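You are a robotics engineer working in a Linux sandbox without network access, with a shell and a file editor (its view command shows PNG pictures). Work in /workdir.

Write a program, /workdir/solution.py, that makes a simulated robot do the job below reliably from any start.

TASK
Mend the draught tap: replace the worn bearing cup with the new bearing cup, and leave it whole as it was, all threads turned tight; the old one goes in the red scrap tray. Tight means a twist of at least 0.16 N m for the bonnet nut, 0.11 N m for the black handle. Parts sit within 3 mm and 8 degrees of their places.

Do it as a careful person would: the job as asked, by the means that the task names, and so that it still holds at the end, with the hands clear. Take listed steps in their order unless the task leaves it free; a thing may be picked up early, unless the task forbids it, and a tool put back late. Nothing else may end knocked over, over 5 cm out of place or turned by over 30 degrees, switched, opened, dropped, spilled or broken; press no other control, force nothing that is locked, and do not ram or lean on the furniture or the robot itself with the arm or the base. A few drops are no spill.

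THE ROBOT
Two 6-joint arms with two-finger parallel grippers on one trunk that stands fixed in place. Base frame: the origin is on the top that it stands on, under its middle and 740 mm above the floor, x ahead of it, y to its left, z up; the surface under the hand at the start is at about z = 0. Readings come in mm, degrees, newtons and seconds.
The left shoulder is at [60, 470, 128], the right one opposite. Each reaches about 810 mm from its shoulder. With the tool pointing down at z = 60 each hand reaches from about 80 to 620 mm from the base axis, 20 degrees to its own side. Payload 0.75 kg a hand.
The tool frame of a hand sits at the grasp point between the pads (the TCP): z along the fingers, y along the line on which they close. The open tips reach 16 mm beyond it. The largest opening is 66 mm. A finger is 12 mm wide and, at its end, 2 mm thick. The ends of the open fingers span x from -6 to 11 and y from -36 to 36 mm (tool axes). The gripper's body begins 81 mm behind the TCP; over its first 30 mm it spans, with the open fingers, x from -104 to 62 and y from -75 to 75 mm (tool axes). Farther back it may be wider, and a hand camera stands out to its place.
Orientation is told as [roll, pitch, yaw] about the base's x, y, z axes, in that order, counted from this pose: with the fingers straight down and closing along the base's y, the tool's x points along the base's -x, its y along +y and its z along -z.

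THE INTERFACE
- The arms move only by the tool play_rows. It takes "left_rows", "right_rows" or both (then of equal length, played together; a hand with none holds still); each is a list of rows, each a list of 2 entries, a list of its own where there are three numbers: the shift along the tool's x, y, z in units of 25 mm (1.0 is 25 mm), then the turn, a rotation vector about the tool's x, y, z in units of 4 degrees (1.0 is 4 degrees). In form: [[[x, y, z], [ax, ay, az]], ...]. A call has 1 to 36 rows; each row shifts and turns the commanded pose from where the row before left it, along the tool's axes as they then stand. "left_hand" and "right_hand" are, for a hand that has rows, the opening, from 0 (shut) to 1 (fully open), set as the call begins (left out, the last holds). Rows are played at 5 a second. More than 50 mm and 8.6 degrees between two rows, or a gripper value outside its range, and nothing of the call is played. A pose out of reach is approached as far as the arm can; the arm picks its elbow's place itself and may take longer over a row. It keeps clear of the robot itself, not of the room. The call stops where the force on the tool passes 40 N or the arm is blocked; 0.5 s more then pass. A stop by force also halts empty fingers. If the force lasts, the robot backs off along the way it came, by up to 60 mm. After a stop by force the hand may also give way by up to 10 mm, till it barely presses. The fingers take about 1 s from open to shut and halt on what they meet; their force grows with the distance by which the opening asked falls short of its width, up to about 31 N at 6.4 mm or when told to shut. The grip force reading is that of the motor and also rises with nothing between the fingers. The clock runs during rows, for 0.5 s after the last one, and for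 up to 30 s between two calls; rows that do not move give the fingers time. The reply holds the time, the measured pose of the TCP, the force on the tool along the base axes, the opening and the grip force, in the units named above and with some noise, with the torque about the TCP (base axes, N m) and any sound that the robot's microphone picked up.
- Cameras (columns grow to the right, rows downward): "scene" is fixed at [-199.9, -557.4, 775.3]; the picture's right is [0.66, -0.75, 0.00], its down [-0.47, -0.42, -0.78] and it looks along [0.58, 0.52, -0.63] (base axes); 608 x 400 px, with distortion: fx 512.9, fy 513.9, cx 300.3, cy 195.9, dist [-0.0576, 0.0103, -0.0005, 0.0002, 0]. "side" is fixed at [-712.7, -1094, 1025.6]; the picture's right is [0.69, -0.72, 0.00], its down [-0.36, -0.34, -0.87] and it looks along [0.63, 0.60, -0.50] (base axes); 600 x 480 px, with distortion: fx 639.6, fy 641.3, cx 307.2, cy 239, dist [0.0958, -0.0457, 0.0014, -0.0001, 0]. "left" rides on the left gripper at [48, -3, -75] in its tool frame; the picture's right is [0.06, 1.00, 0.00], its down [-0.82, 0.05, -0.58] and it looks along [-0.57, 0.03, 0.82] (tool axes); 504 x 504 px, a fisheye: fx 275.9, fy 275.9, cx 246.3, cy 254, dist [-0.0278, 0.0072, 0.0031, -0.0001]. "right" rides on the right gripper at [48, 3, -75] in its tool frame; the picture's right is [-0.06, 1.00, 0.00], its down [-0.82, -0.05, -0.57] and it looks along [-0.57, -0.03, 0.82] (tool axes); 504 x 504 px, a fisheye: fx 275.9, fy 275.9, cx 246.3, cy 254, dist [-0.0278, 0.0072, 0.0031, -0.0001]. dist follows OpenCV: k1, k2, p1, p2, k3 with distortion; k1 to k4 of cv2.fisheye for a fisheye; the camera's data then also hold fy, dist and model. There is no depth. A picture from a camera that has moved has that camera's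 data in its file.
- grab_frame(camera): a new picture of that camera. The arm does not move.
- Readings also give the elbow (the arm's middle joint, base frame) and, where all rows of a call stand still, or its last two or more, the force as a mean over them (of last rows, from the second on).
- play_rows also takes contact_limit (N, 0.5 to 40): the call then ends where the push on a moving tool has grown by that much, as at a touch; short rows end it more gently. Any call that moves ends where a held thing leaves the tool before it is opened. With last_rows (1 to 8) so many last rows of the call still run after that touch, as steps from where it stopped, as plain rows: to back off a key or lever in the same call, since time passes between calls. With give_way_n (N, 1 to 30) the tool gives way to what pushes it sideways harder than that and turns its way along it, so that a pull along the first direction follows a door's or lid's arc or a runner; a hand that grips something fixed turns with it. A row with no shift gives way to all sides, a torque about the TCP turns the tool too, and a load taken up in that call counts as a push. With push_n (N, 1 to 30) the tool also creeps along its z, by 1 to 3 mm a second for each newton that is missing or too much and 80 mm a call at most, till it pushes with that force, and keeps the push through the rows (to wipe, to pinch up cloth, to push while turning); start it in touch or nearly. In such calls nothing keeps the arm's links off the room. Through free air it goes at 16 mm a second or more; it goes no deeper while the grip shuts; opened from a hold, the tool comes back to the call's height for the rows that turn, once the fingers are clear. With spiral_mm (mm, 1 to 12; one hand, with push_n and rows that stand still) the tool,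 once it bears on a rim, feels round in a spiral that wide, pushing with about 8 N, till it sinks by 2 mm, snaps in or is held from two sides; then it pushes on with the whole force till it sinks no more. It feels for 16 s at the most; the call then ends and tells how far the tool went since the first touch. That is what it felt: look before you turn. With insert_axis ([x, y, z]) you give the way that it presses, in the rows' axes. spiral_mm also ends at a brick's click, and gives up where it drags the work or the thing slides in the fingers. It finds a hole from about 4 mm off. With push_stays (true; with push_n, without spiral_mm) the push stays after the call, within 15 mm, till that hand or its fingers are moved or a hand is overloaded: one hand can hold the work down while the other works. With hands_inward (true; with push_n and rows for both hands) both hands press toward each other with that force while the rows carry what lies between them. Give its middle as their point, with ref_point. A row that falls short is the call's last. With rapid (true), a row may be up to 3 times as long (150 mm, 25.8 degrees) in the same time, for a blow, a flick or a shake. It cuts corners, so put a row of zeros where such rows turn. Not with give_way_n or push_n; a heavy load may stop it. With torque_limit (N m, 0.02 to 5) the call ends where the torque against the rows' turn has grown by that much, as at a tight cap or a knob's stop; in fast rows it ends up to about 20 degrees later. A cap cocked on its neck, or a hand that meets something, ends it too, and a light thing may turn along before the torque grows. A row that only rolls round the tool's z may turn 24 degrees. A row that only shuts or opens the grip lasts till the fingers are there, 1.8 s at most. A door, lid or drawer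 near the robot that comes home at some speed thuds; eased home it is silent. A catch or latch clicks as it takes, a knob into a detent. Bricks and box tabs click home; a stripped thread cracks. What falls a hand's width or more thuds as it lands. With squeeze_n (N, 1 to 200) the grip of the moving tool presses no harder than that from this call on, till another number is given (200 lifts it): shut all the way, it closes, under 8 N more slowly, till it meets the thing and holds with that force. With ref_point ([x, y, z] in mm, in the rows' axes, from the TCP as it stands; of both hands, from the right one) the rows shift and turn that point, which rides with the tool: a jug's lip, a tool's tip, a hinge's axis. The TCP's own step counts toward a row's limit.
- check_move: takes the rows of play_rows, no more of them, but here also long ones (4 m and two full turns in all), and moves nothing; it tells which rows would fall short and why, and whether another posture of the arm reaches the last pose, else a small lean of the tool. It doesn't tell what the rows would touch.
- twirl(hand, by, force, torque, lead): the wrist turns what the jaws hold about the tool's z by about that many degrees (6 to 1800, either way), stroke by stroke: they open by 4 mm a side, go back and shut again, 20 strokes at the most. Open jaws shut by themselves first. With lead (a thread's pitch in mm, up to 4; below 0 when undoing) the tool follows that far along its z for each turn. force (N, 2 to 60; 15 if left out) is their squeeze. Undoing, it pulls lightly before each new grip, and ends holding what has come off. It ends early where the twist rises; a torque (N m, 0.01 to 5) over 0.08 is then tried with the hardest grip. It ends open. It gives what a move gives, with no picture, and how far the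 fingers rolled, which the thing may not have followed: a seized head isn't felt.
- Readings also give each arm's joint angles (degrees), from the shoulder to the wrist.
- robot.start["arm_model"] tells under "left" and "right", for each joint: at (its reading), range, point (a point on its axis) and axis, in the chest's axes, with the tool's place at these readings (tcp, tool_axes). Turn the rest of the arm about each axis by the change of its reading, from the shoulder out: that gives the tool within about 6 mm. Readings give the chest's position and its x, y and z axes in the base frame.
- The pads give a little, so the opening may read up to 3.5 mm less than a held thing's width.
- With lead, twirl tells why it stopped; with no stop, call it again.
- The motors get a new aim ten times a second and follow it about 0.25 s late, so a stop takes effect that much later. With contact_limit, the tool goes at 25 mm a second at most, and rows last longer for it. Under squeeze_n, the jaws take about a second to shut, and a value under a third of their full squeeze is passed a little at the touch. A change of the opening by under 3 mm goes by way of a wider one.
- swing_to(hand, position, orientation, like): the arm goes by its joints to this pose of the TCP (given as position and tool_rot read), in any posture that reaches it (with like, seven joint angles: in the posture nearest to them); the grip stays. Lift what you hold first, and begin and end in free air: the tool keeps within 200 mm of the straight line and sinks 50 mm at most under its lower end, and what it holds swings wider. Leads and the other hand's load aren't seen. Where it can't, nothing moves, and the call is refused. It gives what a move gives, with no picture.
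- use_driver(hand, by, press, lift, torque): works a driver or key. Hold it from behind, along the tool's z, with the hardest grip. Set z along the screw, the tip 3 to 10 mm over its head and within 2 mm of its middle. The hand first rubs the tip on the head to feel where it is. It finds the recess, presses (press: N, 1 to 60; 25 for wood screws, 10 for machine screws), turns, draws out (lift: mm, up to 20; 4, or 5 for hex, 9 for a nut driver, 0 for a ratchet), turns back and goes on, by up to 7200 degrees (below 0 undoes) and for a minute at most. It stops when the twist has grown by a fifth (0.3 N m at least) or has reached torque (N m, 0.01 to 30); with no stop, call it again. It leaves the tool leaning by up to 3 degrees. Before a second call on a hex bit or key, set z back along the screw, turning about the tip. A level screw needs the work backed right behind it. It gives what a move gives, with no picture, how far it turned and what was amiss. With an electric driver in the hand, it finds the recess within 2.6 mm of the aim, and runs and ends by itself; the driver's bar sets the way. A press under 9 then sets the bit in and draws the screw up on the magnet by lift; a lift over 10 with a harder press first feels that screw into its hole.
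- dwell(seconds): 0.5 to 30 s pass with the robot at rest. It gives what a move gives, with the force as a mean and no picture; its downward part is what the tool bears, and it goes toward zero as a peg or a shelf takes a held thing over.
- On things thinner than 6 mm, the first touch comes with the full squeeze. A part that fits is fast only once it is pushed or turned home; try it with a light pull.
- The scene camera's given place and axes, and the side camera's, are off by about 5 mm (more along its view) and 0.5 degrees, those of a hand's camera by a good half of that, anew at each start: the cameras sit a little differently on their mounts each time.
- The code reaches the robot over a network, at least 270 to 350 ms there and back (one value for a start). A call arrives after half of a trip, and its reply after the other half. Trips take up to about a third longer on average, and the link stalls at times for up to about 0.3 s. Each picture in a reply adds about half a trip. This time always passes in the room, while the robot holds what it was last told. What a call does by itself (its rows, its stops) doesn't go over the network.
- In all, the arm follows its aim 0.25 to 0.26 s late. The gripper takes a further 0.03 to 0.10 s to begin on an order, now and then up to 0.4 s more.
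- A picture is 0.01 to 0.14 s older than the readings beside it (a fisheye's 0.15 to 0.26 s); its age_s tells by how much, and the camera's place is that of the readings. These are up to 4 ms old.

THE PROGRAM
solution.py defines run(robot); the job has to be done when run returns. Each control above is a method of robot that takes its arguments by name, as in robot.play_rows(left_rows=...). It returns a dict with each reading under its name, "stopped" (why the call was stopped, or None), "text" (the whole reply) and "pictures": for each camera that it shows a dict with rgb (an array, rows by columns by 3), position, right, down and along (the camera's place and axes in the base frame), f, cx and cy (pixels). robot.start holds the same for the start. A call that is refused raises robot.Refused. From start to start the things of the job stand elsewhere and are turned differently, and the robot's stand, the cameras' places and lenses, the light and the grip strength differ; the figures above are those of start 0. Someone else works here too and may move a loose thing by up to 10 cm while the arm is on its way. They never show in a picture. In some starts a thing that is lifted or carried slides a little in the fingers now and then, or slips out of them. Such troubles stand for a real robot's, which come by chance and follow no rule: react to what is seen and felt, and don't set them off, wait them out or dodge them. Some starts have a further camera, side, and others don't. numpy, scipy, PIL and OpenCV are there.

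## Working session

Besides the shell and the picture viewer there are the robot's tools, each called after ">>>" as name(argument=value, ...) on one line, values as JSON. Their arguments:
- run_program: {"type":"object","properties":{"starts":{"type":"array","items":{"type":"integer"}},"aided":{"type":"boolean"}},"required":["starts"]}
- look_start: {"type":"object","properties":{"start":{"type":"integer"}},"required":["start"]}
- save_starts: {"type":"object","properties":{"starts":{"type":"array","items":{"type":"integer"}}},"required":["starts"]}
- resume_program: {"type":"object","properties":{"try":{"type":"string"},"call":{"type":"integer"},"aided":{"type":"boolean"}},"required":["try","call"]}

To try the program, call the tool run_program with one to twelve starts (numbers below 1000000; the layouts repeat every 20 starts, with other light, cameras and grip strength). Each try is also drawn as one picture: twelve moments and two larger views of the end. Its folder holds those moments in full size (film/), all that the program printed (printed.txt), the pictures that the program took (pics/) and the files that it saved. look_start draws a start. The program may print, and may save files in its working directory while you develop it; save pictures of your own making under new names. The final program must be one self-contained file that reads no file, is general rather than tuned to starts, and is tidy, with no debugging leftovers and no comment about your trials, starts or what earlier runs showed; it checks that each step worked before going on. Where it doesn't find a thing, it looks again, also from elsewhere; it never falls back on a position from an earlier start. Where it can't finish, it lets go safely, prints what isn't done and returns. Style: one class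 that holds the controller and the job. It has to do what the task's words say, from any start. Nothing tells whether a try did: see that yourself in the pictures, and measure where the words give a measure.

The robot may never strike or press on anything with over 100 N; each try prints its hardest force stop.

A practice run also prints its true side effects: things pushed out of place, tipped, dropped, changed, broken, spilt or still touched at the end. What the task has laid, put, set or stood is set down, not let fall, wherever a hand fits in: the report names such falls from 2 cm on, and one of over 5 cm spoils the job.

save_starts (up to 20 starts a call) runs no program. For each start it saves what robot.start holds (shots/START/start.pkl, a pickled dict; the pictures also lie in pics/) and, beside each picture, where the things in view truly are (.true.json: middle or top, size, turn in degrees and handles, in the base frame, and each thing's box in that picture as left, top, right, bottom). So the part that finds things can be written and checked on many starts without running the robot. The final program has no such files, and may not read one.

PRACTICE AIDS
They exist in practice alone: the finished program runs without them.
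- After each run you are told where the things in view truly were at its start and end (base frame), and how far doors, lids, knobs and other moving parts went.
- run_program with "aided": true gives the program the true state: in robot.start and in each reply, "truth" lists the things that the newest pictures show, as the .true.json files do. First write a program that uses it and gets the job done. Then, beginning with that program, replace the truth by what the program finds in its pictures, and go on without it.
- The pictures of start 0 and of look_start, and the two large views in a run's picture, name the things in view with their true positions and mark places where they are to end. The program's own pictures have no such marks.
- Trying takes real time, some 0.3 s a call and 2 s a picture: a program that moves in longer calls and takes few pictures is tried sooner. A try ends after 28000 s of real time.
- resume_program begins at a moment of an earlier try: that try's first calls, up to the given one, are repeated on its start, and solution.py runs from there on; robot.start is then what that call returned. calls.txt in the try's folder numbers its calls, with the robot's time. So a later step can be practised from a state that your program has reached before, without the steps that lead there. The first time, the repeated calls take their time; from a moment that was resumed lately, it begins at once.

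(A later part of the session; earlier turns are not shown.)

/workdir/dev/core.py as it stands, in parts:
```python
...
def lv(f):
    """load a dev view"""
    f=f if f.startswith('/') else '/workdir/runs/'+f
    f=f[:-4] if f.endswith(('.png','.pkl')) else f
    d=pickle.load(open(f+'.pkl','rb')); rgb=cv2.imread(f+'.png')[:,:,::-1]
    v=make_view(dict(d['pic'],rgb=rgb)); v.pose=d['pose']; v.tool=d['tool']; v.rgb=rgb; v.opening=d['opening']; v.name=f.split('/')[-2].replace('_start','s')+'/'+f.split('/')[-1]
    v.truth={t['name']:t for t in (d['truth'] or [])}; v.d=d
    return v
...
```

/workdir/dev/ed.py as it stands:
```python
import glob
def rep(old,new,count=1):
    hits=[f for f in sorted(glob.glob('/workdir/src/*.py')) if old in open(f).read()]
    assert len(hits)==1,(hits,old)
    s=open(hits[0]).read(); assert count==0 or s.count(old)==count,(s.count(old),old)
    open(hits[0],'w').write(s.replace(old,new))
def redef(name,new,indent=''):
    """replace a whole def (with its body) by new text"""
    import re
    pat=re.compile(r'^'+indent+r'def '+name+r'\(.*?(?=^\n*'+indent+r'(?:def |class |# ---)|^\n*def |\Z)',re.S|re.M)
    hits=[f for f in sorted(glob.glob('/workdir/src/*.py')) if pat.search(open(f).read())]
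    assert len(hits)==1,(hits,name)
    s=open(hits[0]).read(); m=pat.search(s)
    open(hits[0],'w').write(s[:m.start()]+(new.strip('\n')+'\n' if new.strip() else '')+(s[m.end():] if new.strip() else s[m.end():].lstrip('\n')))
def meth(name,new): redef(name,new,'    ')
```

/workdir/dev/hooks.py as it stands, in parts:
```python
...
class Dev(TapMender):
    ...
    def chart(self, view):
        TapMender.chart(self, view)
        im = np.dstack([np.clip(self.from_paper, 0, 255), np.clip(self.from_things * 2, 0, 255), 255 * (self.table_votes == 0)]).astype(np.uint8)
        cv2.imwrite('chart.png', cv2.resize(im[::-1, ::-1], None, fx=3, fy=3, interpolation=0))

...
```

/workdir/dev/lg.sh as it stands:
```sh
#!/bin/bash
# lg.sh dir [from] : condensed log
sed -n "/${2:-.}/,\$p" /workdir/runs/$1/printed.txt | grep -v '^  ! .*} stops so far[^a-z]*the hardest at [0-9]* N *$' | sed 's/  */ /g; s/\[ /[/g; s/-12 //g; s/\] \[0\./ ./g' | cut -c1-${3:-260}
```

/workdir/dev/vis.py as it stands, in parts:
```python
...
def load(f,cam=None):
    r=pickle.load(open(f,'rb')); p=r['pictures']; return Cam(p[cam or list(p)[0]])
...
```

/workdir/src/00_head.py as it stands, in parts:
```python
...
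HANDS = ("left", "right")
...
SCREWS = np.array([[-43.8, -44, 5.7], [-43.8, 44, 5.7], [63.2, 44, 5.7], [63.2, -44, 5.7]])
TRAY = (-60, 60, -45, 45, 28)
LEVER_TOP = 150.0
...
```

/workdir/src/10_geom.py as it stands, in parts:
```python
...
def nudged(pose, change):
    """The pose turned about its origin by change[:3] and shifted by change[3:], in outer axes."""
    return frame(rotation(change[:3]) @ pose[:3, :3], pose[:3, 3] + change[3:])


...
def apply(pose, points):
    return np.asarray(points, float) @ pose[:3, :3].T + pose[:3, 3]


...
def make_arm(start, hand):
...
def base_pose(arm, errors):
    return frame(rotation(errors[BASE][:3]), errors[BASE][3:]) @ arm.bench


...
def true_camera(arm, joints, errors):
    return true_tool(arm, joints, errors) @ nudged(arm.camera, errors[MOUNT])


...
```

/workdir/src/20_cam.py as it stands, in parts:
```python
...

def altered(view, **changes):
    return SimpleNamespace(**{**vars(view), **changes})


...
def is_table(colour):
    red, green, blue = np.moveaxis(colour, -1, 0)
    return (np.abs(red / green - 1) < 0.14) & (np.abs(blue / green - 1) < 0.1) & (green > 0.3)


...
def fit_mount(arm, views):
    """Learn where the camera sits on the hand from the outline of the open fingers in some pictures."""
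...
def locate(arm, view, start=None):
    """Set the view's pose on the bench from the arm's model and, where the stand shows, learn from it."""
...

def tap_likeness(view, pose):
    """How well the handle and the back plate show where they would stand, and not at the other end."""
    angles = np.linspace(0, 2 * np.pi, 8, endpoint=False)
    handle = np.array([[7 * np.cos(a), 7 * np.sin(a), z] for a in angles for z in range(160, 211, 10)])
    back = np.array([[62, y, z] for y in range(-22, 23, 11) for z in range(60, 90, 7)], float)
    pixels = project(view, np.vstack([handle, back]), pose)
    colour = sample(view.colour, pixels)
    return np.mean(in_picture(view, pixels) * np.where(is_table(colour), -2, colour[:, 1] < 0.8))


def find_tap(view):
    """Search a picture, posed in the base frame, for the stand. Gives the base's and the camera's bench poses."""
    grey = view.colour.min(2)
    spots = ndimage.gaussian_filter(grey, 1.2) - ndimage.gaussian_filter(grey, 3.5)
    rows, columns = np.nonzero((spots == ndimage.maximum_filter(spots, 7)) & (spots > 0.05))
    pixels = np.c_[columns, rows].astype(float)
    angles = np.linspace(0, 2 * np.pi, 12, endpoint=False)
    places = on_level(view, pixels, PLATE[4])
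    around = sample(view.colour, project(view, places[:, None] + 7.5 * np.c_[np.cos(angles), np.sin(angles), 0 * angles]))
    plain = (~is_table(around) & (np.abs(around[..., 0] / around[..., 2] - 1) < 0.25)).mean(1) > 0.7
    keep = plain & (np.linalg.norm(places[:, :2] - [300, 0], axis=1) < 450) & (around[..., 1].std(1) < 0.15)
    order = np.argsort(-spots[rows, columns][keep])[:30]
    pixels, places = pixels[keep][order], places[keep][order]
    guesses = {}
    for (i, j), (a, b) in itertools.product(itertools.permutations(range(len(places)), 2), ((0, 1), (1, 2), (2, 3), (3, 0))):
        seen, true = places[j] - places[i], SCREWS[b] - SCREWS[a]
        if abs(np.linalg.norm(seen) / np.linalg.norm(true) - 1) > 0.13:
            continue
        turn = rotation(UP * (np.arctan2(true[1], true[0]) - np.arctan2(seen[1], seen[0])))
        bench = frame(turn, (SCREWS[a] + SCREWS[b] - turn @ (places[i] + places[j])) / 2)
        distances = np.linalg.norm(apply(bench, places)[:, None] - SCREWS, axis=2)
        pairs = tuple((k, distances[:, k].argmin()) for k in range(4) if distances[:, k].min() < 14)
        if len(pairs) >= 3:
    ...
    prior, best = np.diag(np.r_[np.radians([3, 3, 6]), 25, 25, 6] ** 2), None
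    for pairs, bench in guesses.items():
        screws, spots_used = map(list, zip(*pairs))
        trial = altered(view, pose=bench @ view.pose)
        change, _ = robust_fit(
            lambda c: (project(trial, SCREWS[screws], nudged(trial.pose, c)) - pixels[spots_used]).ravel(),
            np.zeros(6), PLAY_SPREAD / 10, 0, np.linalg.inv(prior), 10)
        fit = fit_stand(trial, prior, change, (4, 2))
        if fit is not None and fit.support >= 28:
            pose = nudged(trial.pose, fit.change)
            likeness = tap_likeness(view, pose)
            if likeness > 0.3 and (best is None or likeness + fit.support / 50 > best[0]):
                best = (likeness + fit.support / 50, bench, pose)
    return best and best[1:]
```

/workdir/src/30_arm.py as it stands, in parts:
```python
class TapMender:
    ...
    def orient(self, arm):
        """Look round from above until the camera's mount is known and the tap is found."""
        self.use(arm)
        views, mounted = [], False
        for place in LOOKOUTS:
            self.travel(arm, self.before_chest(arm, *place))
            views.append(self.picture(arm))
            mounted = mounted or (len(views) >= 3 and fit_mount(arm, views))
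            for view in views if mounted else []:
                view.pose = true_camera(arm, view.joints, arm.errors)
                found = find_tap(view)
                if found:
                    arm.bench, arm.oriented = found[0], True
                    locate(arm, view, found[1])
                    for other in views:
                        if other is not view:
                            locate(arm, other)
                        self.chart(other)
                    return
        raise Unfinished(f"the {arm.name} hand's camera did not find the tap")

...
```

View /workdir/dev/a.png

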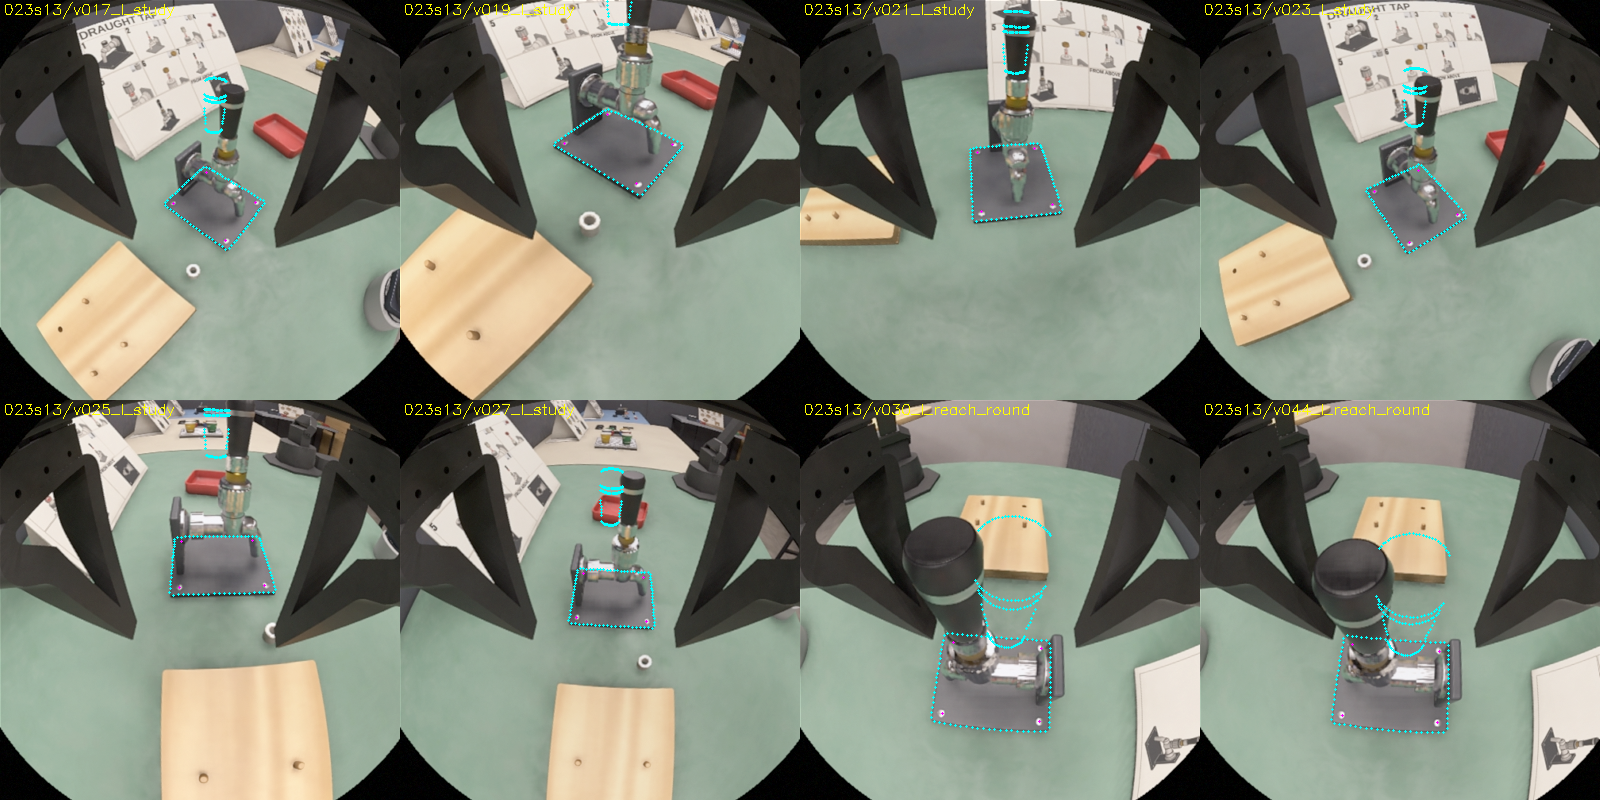

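```bash
cd /workdir && dev/lg.sh 023_start12 'refit.*collar' | head -32; cd dev; cat > e2.py <<'EOF'
from ed import *
redef('tap_likeness','')
rep('''def find_tap(view):
    """Search a picture, posed in the base frame, for the stand. Gives the base's and the camera's bench poses."""''','''def find_plate(view):
    """Search a picture, posed in the base frame, for the stand's plate, which looks the same after a half turn.
    Gives the base's and the camera's bench poses."""''')
rep('((0, 1), (1, 2), (2, 3), (3, 0))):','((0, 1), (1, 2))):')
rep('''        if fit is not None and fit.support >= 28:
            pose = nudged(trial.pose, fit.change)
            likeness = tap_likeness(view, pose)
            if likeness > 0.3 and (best is None or likeness + fit.support / 50 > best[0]):
                best = (likeness + fit.support / 50, bench, pose)
    return best and best[1:]
''','''        if fit is not None and fit.support >= (best[0] if best else 28):
            best = (fit.support, bench, nudged(trial.pose, fit.change))
    return best and best[1:]


def find_tap(arm, views):
    """Learn the bench's place from some pictures. Tells whether they leave no doubt which way round the tap stands."""
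    solid = np.array([[6 * np.cos(a), 6 * np.sin(a), z] for a in range(6) for z in range(165, 211, 9)]
                     + [[62, y, z] for y in range(-20, 21, 8) for z in range(55, 86, 6)], float)
    for view in views:
        view.pose = true_camera(arm, view.joints, arm.errors)
        found = find_plate(view)
        for turn in (np.eye(4), HALF_TURN) if found else ():
            trial = altered(arm, bench=turn @ found[0])
            locate(trial, view, turn @ found[1])
            fitted = [other for other in views if other is view or locate(trial, other)]
            gaps, turned_gaps = (sum(share(other, is_table(other.colour), points) for other in fitted)
                                 for points in (solid, apply(HALF_TURN, solid)))
            if turned_gaps > 0.2 + 4 * gaps:
                vars(arm).update(vars(trial))
                return True
    return False
''')
rep('''TRAY = (''','''HALF_TURN = np.array([[-1, 0, 0, 20.2], [0, -1, 0, 0], [0, 0, 1, 0], [0, 0, 0, 1]])
TRAY = (''')
rep('''            for view in views if mounted else []:
                view.pose = true_camera(arm, view.joints, arm.errors)
                found = find_tap(view)
                if found:
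                    arm.bench, arm.oriented = found[0], True
                    locate(arm, view, found[1])
                    for other in views:
                        if other is not view:
                            locate(arm, other)
                        self.chart(other)
                    return
''','''            if mounted and find_tap(arm, views):
                arm.oriented = True
                for view in views:
                    self.chart(view)
                return
''')
rep('''def altered(view, **changes):
    return SimpleNamespace(**{**vars(view), **changes})
''','''def altered(record, **changes):
    return SimpleNamespace(**{**vars(record), **changes})
''')
EOF
python3 e2.py; cat > q17.py <<'EOF'
from core import *
import sys,time
_share=share
for d in sorted(glob.glob('/workdir/runs/'+sys.argv[1])):
    S=int(d.split('start')[-1]); st=pickle.load(open(f'/workdir/shots/{S%20}/start.pkl','rb'))
    for h in HANDS:
        V=[lv(f) for f in sorted(glob.glob(d+f'/v*_{h[0]}_orient.pkl'))]
        arm=make_arm(st,h)
        for v in V: v.joints=v.d['joints']
        G=[]
        def share(v,m,p):
            r=_share(v,m,p); G.append(round(float(r),2)); return r
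        t=time.time(); m=fit_mount(arm,V); ok=find_tap(arm,V); B=base_pose(arm,arm.errors)
        print(d[-12:],h,len(V),m,ok,B[:3,3],round(np.degrees(np.arctan2(B[1,0],B[0,0]))),G,round(time.time()-t,1))
EOF
python3 q17.py '02[1-3]*'
```

```text
refit [339 t=718] brass collar
 fit lever [-0.3 -0.3 -0. ] sup 0.81 [245.0, -30.0, 111.0] 0 -90.0
 fit lever [0.3 0.2 -0. ] sup 0.76 [245.0, -30.0, 111.0] 0 -90.0
 fit lever [-1. -1.2 0.2] sup 0.74 [245.0, -30.0, 111.0] 0 -90.0
 pick_up [347 t=732] brass collar
 close_in [347 t=732] brass collar [-199.6 -173.7 -0.1] None
 find brass collar near [-199.6 -173.7 -0.1] -> [-199.1 -173.4 -0. ] true [-198. -172. 0.]
 lower n=5 [-197.4 -172.4 18.5] miss [-0.3 -0.1 0.1 1. -1. -1.3] droop [-5.5 -1.2 4.5] drag [0.4 -2.6 -2.2] lean 0.0
 find brass collar near [-199.1 -173.4 -0. ] -> [-199.3 -173.5 0.3] true [-198. -172. 0.]
 grip brass collar open 19.4 force 32.8 hold [1.5 -0. 18.4] crept [-0.2 -0.9 -0.8]
Trying again: the brass collar left the fingers.
recover [357 t=756] brass collar
refit [359 t=759] brass collar
 fit lever [-0.3 0.5 -0. ] sup 0.74 [245.0, -30.0, 111.0] 0 -90.0
 fit lever [0.2 0.2 0. ] sup 0.79 [245.0, -30.0, 111.0] 0 -90.0
 fit lever [-1. -0.9 0.2] sup 0.62 [245.0, -30.0, 111.0] 0 -90.0
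 pick_up [367 t=773] brass collar
 close_in [367 t=773] brass collar [-199.3 -173.5 0.3] None
 find brass collar near [-199.3 -173.5 0.3] -> [-219.9 -125.8 -0.1] true [-219. -125. 0.]
 find brass collar near [-219.9 -125.8 -0.1] -> [-220.1 -124.2 0.1] true [-219. -125. 0.]
 lower n=4 [-220.7 -126.2 18.6] miss [-0.2 0.1 -0.3 0.3 0. -0.4] droop [-5.5 0.1 4.7] drag [1.3 -4.4 -3.6] lean 0.0
 find brass collar near [-220.1 -124.2 0.1] -> [-219.6 -124.3 -0.3] true [-219. -125. 0.]
 grip brass collar open 19.2 force 32.7 hold [2.3 0. 18.6] crept [0.1 -0.3 -0.5]
 held brass collar sup 0.85 exp [2.3 0. 18.6] fit [2.1 -0.3 19.2] tilt 1.7 true [2.1 0.7 18.3] tilt 180
 thread_on [380 t=804] right [-0.3 0.2 0. ]
 held brass collar sup 0.77 exp [2.1 -0.3 19.2] fit [1.9 -0.2 19.7] tilt -0.5 true [2.2 -0.2 18.6] tilt 178
 lower n=5 [-0.4 1.8 171.7] miss [-0.1 0.1 -0.2 -2.1 0.1 -4.1] droop [-2.3 -3.7 8.2] drag [0.2 0.5 -0.3] lean 1.1
 round n=0 [2. -0.1 143.1] -> [2. -0.1 143.1] F [1.5, 3.2, 1.5]
 feel n=7 [1.8 -0.8 131.7] -> [1.4 -0.5 123.6] F [-0.3, -1.6, 2.7]
 round n=0 [1.4 -0.5 123.6] -> [1.4 -0.5 123.6] F [-0.3, -1.6, 2.7]
refit [400 t=842] black handle
 fit lever [1.3 0.1 -0.1] sup 0.81 [246.0, -30.0, 111.0] 1 -90.0
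s/021_start0 left 3 True True [-327.38  -81.32   -1.2 ] 2 [] 1.2
s/021_start0 right 3 True True [-338.51  -78.23    1.8 ] -1 [] 1.4
s/021_start5 left 3 True True [-255.6    21.1     0.03] 1 [] 1.9
s/021_start5 right 3 True True [-251.1    30.14    0.2 ] 2 [] 1.6
s/022_start1 left 3 True True [-252.3   -22.96    0.28] 0 [] 1.2
s/022_start1 right 3 True True [-230.06  -12.2    -1.53] -2 [] 2.1
/022_start11 left 3 True True [-341.87  -14.86    0.41] 0 [] 1.2
/022_start11 right 3 True True [-337.45  -27.54   -0.18] 0 [] 1.4
/023_start12 left 3 True True [-230.98   21.43    0.23] 3 [] 2.0
/023_start12 right 3 True True [-237.24   27.38    0.6 ] -1 [] 1.1
/023_start13 left 3 True True [-346.99  -18.74   -0.19] 0 [] 1.2
/023_start13 right 3 True True [-354.23  -15.09   -0.54] 0 [] 1.6
/023_start15 left 3 True True [-342.22   25.02    0.16] 2 [] 1.6
/023_start15 right 3 True True [-357.34   21.74   -0.06] 1 [] 2.1
s/023_start6 left 3 True True [-352.81  -59.83   -0.34] -1 [] 1.3
s/023_start6 right 3 True True [-325.95  -70.5    -2.12] -3 [] 1.5
```

```bash
cd /workdir; ls; wc -l src/*.py; cat dev/build.sh; cat src/00_head.py src/10_geom.py
```

```text
dev
pics
runs
shots
solution.py
src
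start0
   80 src/00_head.py
  236 src/10_geom.py
  267 src/20_cam.py
  154 src/25_parts.py
  270 src/30_arm.py
  442 src/40_job.py
 1449 total
#!/bin/bash
# build.sh [extra] : development build with logging ; build.sh final : the clean program
cd /workdir
if [ "$1" = final ]; then cat src/*.py > solution.py; else cat src/*.py dev/hooks.py ${1:+dev/$1} > solution.py; fi
python3 -c "import ast;ast.parse(open('solution.py').read())"; python3 -m pyflakes solution.py 2>/dev/null | head
"""Replace the bearing cup of the draught tap.

All lengths are in mm. Work is planned in the bench frame: its origin is on the table under the
lever, x runs from the spout to the back plate, z is up. Each arm keeps a Kalman estimate of its
own errors (joint offsets, sag, camera mount, place of the bench) from pictures of the tap's plate.
"""
import itertools
from collections import namedtuple
from types import SimpleNamespace

import cv2
import numpy as np
from scipy import ndimage
from scipy.spatial.transform import Rotation

HANDS = ("left", "right")
JOINTS = [0, 1, 3, 4, 5, 6]
UP = np.array([0.0, 0.0, 1.0])
FINGERS_DOWN = np.diag([-1.0, 1.0, -1.0])
FULL_OPENING = 66.0
TIP = 16.4          # from the TCP to the fingertips
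WRIST = 199.7       # from the TCP back to the wrist's centre
REACH = 596.0       # from the shoulder to the wrist's centre, with the elbow still bent
ROLL_END = 165.0    # degrees that the wrist may roll either way

# An arm's errors: joint offsets, camera mount, sag per N m, and the base's place on the bench.
OFFSETS, MOUNT, SAG, BASE = slice(0, 6), slice(6, 12), slice(12, 16), slice(16, 22)
ERROR_SPREAD = np.r_[np.radians([1, 1, 1, 2.5, 2.5, 4]), np.radians([0.45] * 3), 2.5, 2.5, 4,
                     np.radians([0.2, 0.2, 0.4, 0.4]), np.radians([0.3, 0.3, 4]), 30, 30, 5]
PLAY_SPREAD = np.r_[np.radians([0.08] * 3), 0.35, 0.35, 0.35]

# The tap and its stand.
PLATE = (-54.8, 75.8, -55.3, 55.3, 5.7)
SCREWS = np.array([[-43.8, -44, 5.7], [-43.8, 44, 5.7], [63.2, 44, 5.7], [63.2, -44, 5.7]])
HALF_TURN = np.array([[-1, 0, 0, 20.2], [0, -1, 0, 0], [0, 0, 1, 0], [0, 0, 0, 1]])
TRAY = (-60, 60, -45, 45, 28)
LEVER_TOP = 150.0
PITCH = 1.5

# Tints are bounds on red / green, blue / green and green, with the table's colour as 1.
WHITE = ((1.09, 1.75), (0.95, 1.6), (0.8, 9))
RED = ((2.4, 99), (0.85, 9), (0, 9))

# A part's heights count from its foot. seat: the foot's height in the whole tap.
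# grip, width: the TCP's height and the opening where the fingers hold it.
# rims: radius, height, bearing from the camera and half width of the arcs that show as edges; width 0 is both flanks.
# thread: degrees that it surely turns freely, N m to tighten it by, and the height at which its bore begins.
Thread = namedtuple("Thread", "run twist mouth")
Part = namedtuple("Part", "name radius height bore seat grip width rims tint thread", defaults=[None])
CUP_RIMS = ((9, 16.2, 180, 85), (5.3, 17, 0, 70), (8.9, 0.3, 0, 80))
NEW_CUP = Part("new bearing cup", 9, 17, 5.3, 95, 26.5, 17, CUP_RIMS, WHITE)
WORN_CUP = Part("worn bearing cup", 9, 17, 5.3, 95, 26.5, 17, CUP_RIMS, ((1.5, 2.7), (0.35, 0.95), (0.1, 9)))
WASHER = Part("friction washer", 11, 7, 6, 112, 17, 21, ((10.8, 6.3, 180, 85), (5.85, 7, 0, 70), (10.7, 0, 0, 80)), RED)
NUT = Part("bonnet nut", 17, 30, 6.5, 93, 24, 33, ((14.6, 29.7, 0, 180), (6.5, 29.8, 0, 180)),
           ((1.1, 1.7), (1.05, 2), (0.08, 9)), Thread(960, 0.23, 26))
COLLAR = Part("brass collar", 10, 12, 5.5, 124, 18.5, 19.3, ((9.6, 10.9, 180, 85), (5.25, 11, 0, 70), (10.1, 0.8, 0, 80)),
              ((1.1, 2.7), (0, 0.85), (0.1, 9)))
HANDLE = Part("black handle", 13, 75, 0, 137, 50, 21.5,
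              ((10.8, 75, 180, 75), (12.4, 62.3, 0, 60), (12.1, 56.9, 0, 60), (9.8, 15.4, 0, 70))
              + tuple((8.1 + 0.07 * z, z, 90, 0) for z in range(22, 44, 4)),
              ((1.1, 2), (1.0, 2), (0, 1)), Thread(1260, 0.16, 0))
LEVER = Part("lever", 4.75, LEVER_TOP, 0, 0, 0, 9.5,
             ((3.7, 150, 0, 180),) + tuple((4.75, z, 90, 0) for z in range(138, 148)), None)

# Places to look round from, in the base frame: x, y toward the arm's own side, z and yaw.
LOOKOUTS = ((250, 230, 290, -10), (270, 170, 290, -60), (270, 150, 290, -120),
            (330, 330, 290, -25), (200, 90, 280, -15), (400, 200, 280, -100), (300, 330, 290, -165))

# The chart of the table.
CELL = 5.0
CHART = np.stack(np.meshgrid(np.arange(-400, 450, CELL), np.arange(-600, 600, CELL), [0.0], indexing="ij"), -1)[:, :, 0]


class Mishap(Exception):
    """A step went wrong and may be tried again."""


class Unfinished(Exception):
    """The job cannot go on."""


# ---------------------------------------------------------------- geometry

def rotation(vector):
    return cv2.Rodrigues(np.asarray(vector, float))[0]


def rotvec(matrix):
    return Rotation.from_matrix(matrix).as_rotvec()


def frame(axes=np.eye(3), origin=(0, 0, 0)):
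    pose = np.eye(4)
    pose[:3, :3], pose[:3, 3] = axes, origin
    return pose


def nudged(pose, change):
    """The pose turned about its origin by change[:3] and shifted by change[3:], in outer axes."""
    return frame(rotation(change[:3]) @ pose[:3, :3], pose[:3, 3] + change[3:])


def shifted(pose, shift):
    return frame(pose[:3, :3], pose[:3, 3] + shift)


def difference(pose, other):
    """The change that nudges other onto pose."""
    return np.r_[rotvec(pose[:3, :3] @ other[:3, :3].T), pose[:3, 3] - other[:3, 3]]


def apply(pose, points):
    return np.asarray(points, float) @ pose[:3, :3].T + pose[:3, 3]


def unit(vectors):
    return vectors / (np.linalg.norm(vectors, axis=-1, keepdims=True) + 1e-12)


def level_distance(points, other):
    return np.linalg.norm((np.asarray(points, float) - other)[..., :2], axis=-1)


def shortfall(value, wanted):
    return np.maximum(0, wanted - value)


def square_up(matrix):
    u, _, v = np.linalg.svd(np.asarray(matrix, float))
    return u @ v


def upright(point, yaw):
    """A tool pose with the fingers straight down."""
    return frame(rotation(UP * np.radians(yaw)) @ FINGERS_DOWN, point)


def jacobian(function, x, steps):
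    base = function(x)
    return np.stack([(function(x + step) - base) / step.sum() for step in np.diag(steps)], -1)


def robust_fit(residuals, x, steps, mean, information, scale, rounds=5):
    """Gauss-Newton with Cauchy weights and a Gaussian prior; gives the estimate and its covariance."""
    for _ in range(rounds):
        r, slope = residuals(x), jacobian(residuals, x, steps)
        weighted = slope.T / (1 + (r / scale) ** 2)
        covariance = np.linalg.inv(weighted @ slope + information)
        x = x - covariance @ (weighted @ r + information @ (x - mean))
    return x, covariance


def rectangle(x0, x1, y0, y1, z, spacing):
    """Points on a level rectangle's sides, clear of its corners, with their outward normals."""
    points, normals = [], []
    corners = np.array([[x0, y0, z], [x1, y0, z], [x1, y1, z], [x0, y1, z], [x0, y0, z]], float)
    for a, b in zip(corners, corners[1:]):
        length, along = np.linalg.norm(b - a), unit(b - a)
        for s in np.linspace(4, length - 4, int(length / spacing)):
            points.append(a + s * along)
            normals.append(np.cross(along, UP))
    return np.array(points), np.array(normals)


# ---------------------------------------------------------------- arm model

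def make_arm(start, hand):
    model, chest = start["arm_model"][hand], np.array(start["chest position"], float)
    side = 1 if hand == "left" else -1
    camera_axes = [[0.0599 * side, -0.8167, -0.574], [0.9982, 0.0491 * side, 0.0344 * side], [0, -0.575, 0.8181]]
    return SimpleNamespace(
        name=hand, side=side,
        zero=np.radians(np.array(model["at"])[JOINTS]),
        limits=np.radians(np.array(model["range"])[JOINTS]),
        points=np.array(model["point"])[JOINTS] + chest,
        axes=unit(np.array(model["axis"])[JOINTS]),
        home=frame(square_up(np.transpose(model["tool_axes"])), np.array(model["tcp"]) + chest),
        camera=frame(square_up(camera_axes), [47.7, -3.0 * side, -75.4]),
        bench=np.eye(4), errors=np.zeros(len(ERROR_SPREAD)), covariance=np.diag(ERROR_SPREAD ** 2),
        joints=np.radians(np.array(start[hand + "_joint angles"])[JOINTS]),
        droop=np.zeros(6), drag=np.zeros(6), part=None, hold=None, oriented=False, studied=False, parked=False)


def forward(arm, joints):
    """The tool pose at these joint angles, and a point and the axis of each joint."""
    pose, points, axes = np.eye(4), [], []
    for point, axis, angle in zip(arm.points, arm.axes, joints - arm.zero):
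        points.append(apply(pose, point))
        axes.append(pose[:3, :3] @ axis)
        turn = rotation(axis * angle)
        pose = pose @ frame(turn, point - turn @ point)
    return pose @ arm.home, np.array(points), np.array(axes)


def inverse(arm, pose, guess):
    """The joint angles near guess that reach the pose, or None."""
    joints = np.array(guess, float)
    for _ in range(40):
        reached, points, axes = forward(arm, joints)
        miss = difference(pose, reached)
        if np.abs(miss[:3]).max() < 1e-6 and np.abs(miss[3:]).max() < 1e-3:
            return joints
        slope = np.vstack([axes.T, np.cross(axes, reached[:3, 3] - points).T])
        step = np.linalg.lstsq(slope, miss, rcond=None)[0]
        joints += step / max(1, np.abs(step).max() / 0.3)
    return None


def joint_errors(arm, joints, errors):
    """How far the true joint angles lie from the read ones: fixed offsets plus sag under weight."""
    pose, points, axes = forward(arm, joints)
    centres = np.array([points[1] + points[2], points[2] + points[4], points[4] + pose[:3, 3]]) / 2
    weights = np.outer([-0.008, -0.007, -0.010], UP)
    loads = [np.cross(centres[k:] - points[j], weights[k:]).sum(0) @ axes[j]
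             for j, k in ((1, 0), (2, 1), (3, 2), (4, 2))]
    return errors[OFFSETS] + np.r_[0, errors[SAG] * loads, 0]


def base_pose(arm, errors):
    return frame(rotation(errors[BASE][:3]), errors[BASE][3:]) @ arm.bench


def true_tool(arm, joints, errors):
    return base_pose(arm, errors) @ forward(arm, joints + joint_errors(arm, joints, errors))[0]


def true_camera(arm, joints, errors):
    return true_tool(arm, joints, errors) @ nudged(arm.camera, errors[MOUNT])


def joints_for(arm, pose, guess):
    """The joint readings at which the tool truly has this bench pose, or None."""
    joints = inverse(arm, np.linalg.inv(base_pose(arm, arm.errors)) @ pose, guess)
    return None if joints is None else joints - joint_errors(arm, joints, arm.errors)


def learn(arm, slope, prior, change, posterior):
    """Fold a fit of some quantities that depend on the errors into the arm's estimate."""
    gain = arm.covariance @ slope.T @ np.linalg.inv(prior)
    arm.errors = arm.errors + gain @ change
    covariance = arm.covariance - gain @ (prior - posterior) @ gain.T
    arm.covariance = (covariance + covariance.T) / 2


# ---------------------------------------------------------------- reach and paths

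def shoulder(arm):
    return apply(base_pose(arm, arm.errors), arm.points[1])


def lean_of(pose):
    return np.degrees(np.arccos(min(1, abs(pose[2, 2]))))


def within_reach(arm, pose, pivot=None):
    """The pose, leaned outward about a point (or the TCP) no more than the arm needs to reach it."""
    pivot, root = pose[:3, 3] if pivot is None else pivot, shoulder(arm)
    axis = unit(np.cross(pivot - root, UP))
    for lean in np.radians(np.arange(0, 50, 0.5)):
        turn = rotation(axis * lean)
        leaned = frame(turn, pivot - turn @ pivot) @ pose
        if np.linalg.norm(apply(leaned, [0, 0, -WRIST]) - root) <= REACH:
            break
    return leaned


def posture(arm, pose):
    """The joint readings, elbow up and within their ranges, at which the tool has this bench pose, or None."""
    local = np.linalg.inv(base_pose(arm, arm.errors)) @ pose
    x, y, _ = apply(local, [0, 0, -WRIST]) - arm.points[1]
    guess = np.r_[-arm.side * np.arctan2(y, x), np.radians([10, 70, 0, 100, 0])]
    unrolled, _, axes = forward(arm, guess)
    guess[5] = np.arctan2(np.cross(unrolled[:3, 1], local[:3, 1]) @ axes[5], unrolled[:3, 1] @ local[:3, 1])
    joints = joints_for(arm, pose, guess)
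    if joints is None:
        return None
    joints = (joints + np.pi) % (2 * np.pi) - np.pi
    inside = (joints > arm.limits[:, 0] + 0.06) & (joints < arm.limits[:, 1] - 0.06)
    return joints if inside.all() else None


def rows_needed(start, end, pace):
    change = difference(end, start)
    return max(np.linalg.norm(change[3:]) / pace, np.degrees(np.linalg.norm(change[:3])) / 8)


def line(start, end, pace):
    """Poses from just after start to end, pace mm and 8 degrees apart at most."""
    count = int(np.ceil(max(1, rows_needed(start, end, pace))))
    return [nudged(start, difference(end, start) * (k + 1) / count) for k in range(count)]


def joint_line(arm, start, end, pace):
    """Joint angles from just after start to end, between which the tool goes pace mm and 8 degrees at most."""
    poses = [forward(arm, joints)[0] for joints in np.linspace(start, end, 7)]
    count = int(np.ceil(max(1, 6.3 * max(rows_needed(a, b, pace) for a, b in zip(poses, poses[1:])))))
    return list(np.linspace(start, end, count + 1)[1:])


def shrinking_spiral(arm, aim, rows=14):
    """Aims that shake the joints' friction out, so that the tool comes to rest close to the aim."""
    outward = unit((aim[:3, 3] - arm.points[1]) * [1, 1, 0])
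    across = 5 * np.cross(UP, outward) + 8 * UP
    return [shifted(aim, (6 * outward * np.cos(k * np.pi / 2) + across * np.sin(k * np.pi / 2)) * (1 - k / rows))
            for k in range(rows + 1)]


def gripper_points(opening):
    """Points on the fingers and the gripper's body, in the tool's frame."""
    points = [[x, y, -81] for x in np.linspace(-104, 62, 9) for y in np.linspace(-75, 75, 8)]
    points += [[x, y, -62] for x in (48, 72) for y in (-18, 18)]
    for share, side, (front, outer) in itertools.product(np.linspace(0, 1, 6), (-1, 1), np.ndindex(2, 2)):
        x = 11 + 20 * share if front else -6 - 14 * share
        points.append([x, side * (opening / 2 + outer * (3 + 39 * share ** 1.5)), TIP - 97 * share])
    return np.array(points, float)
```

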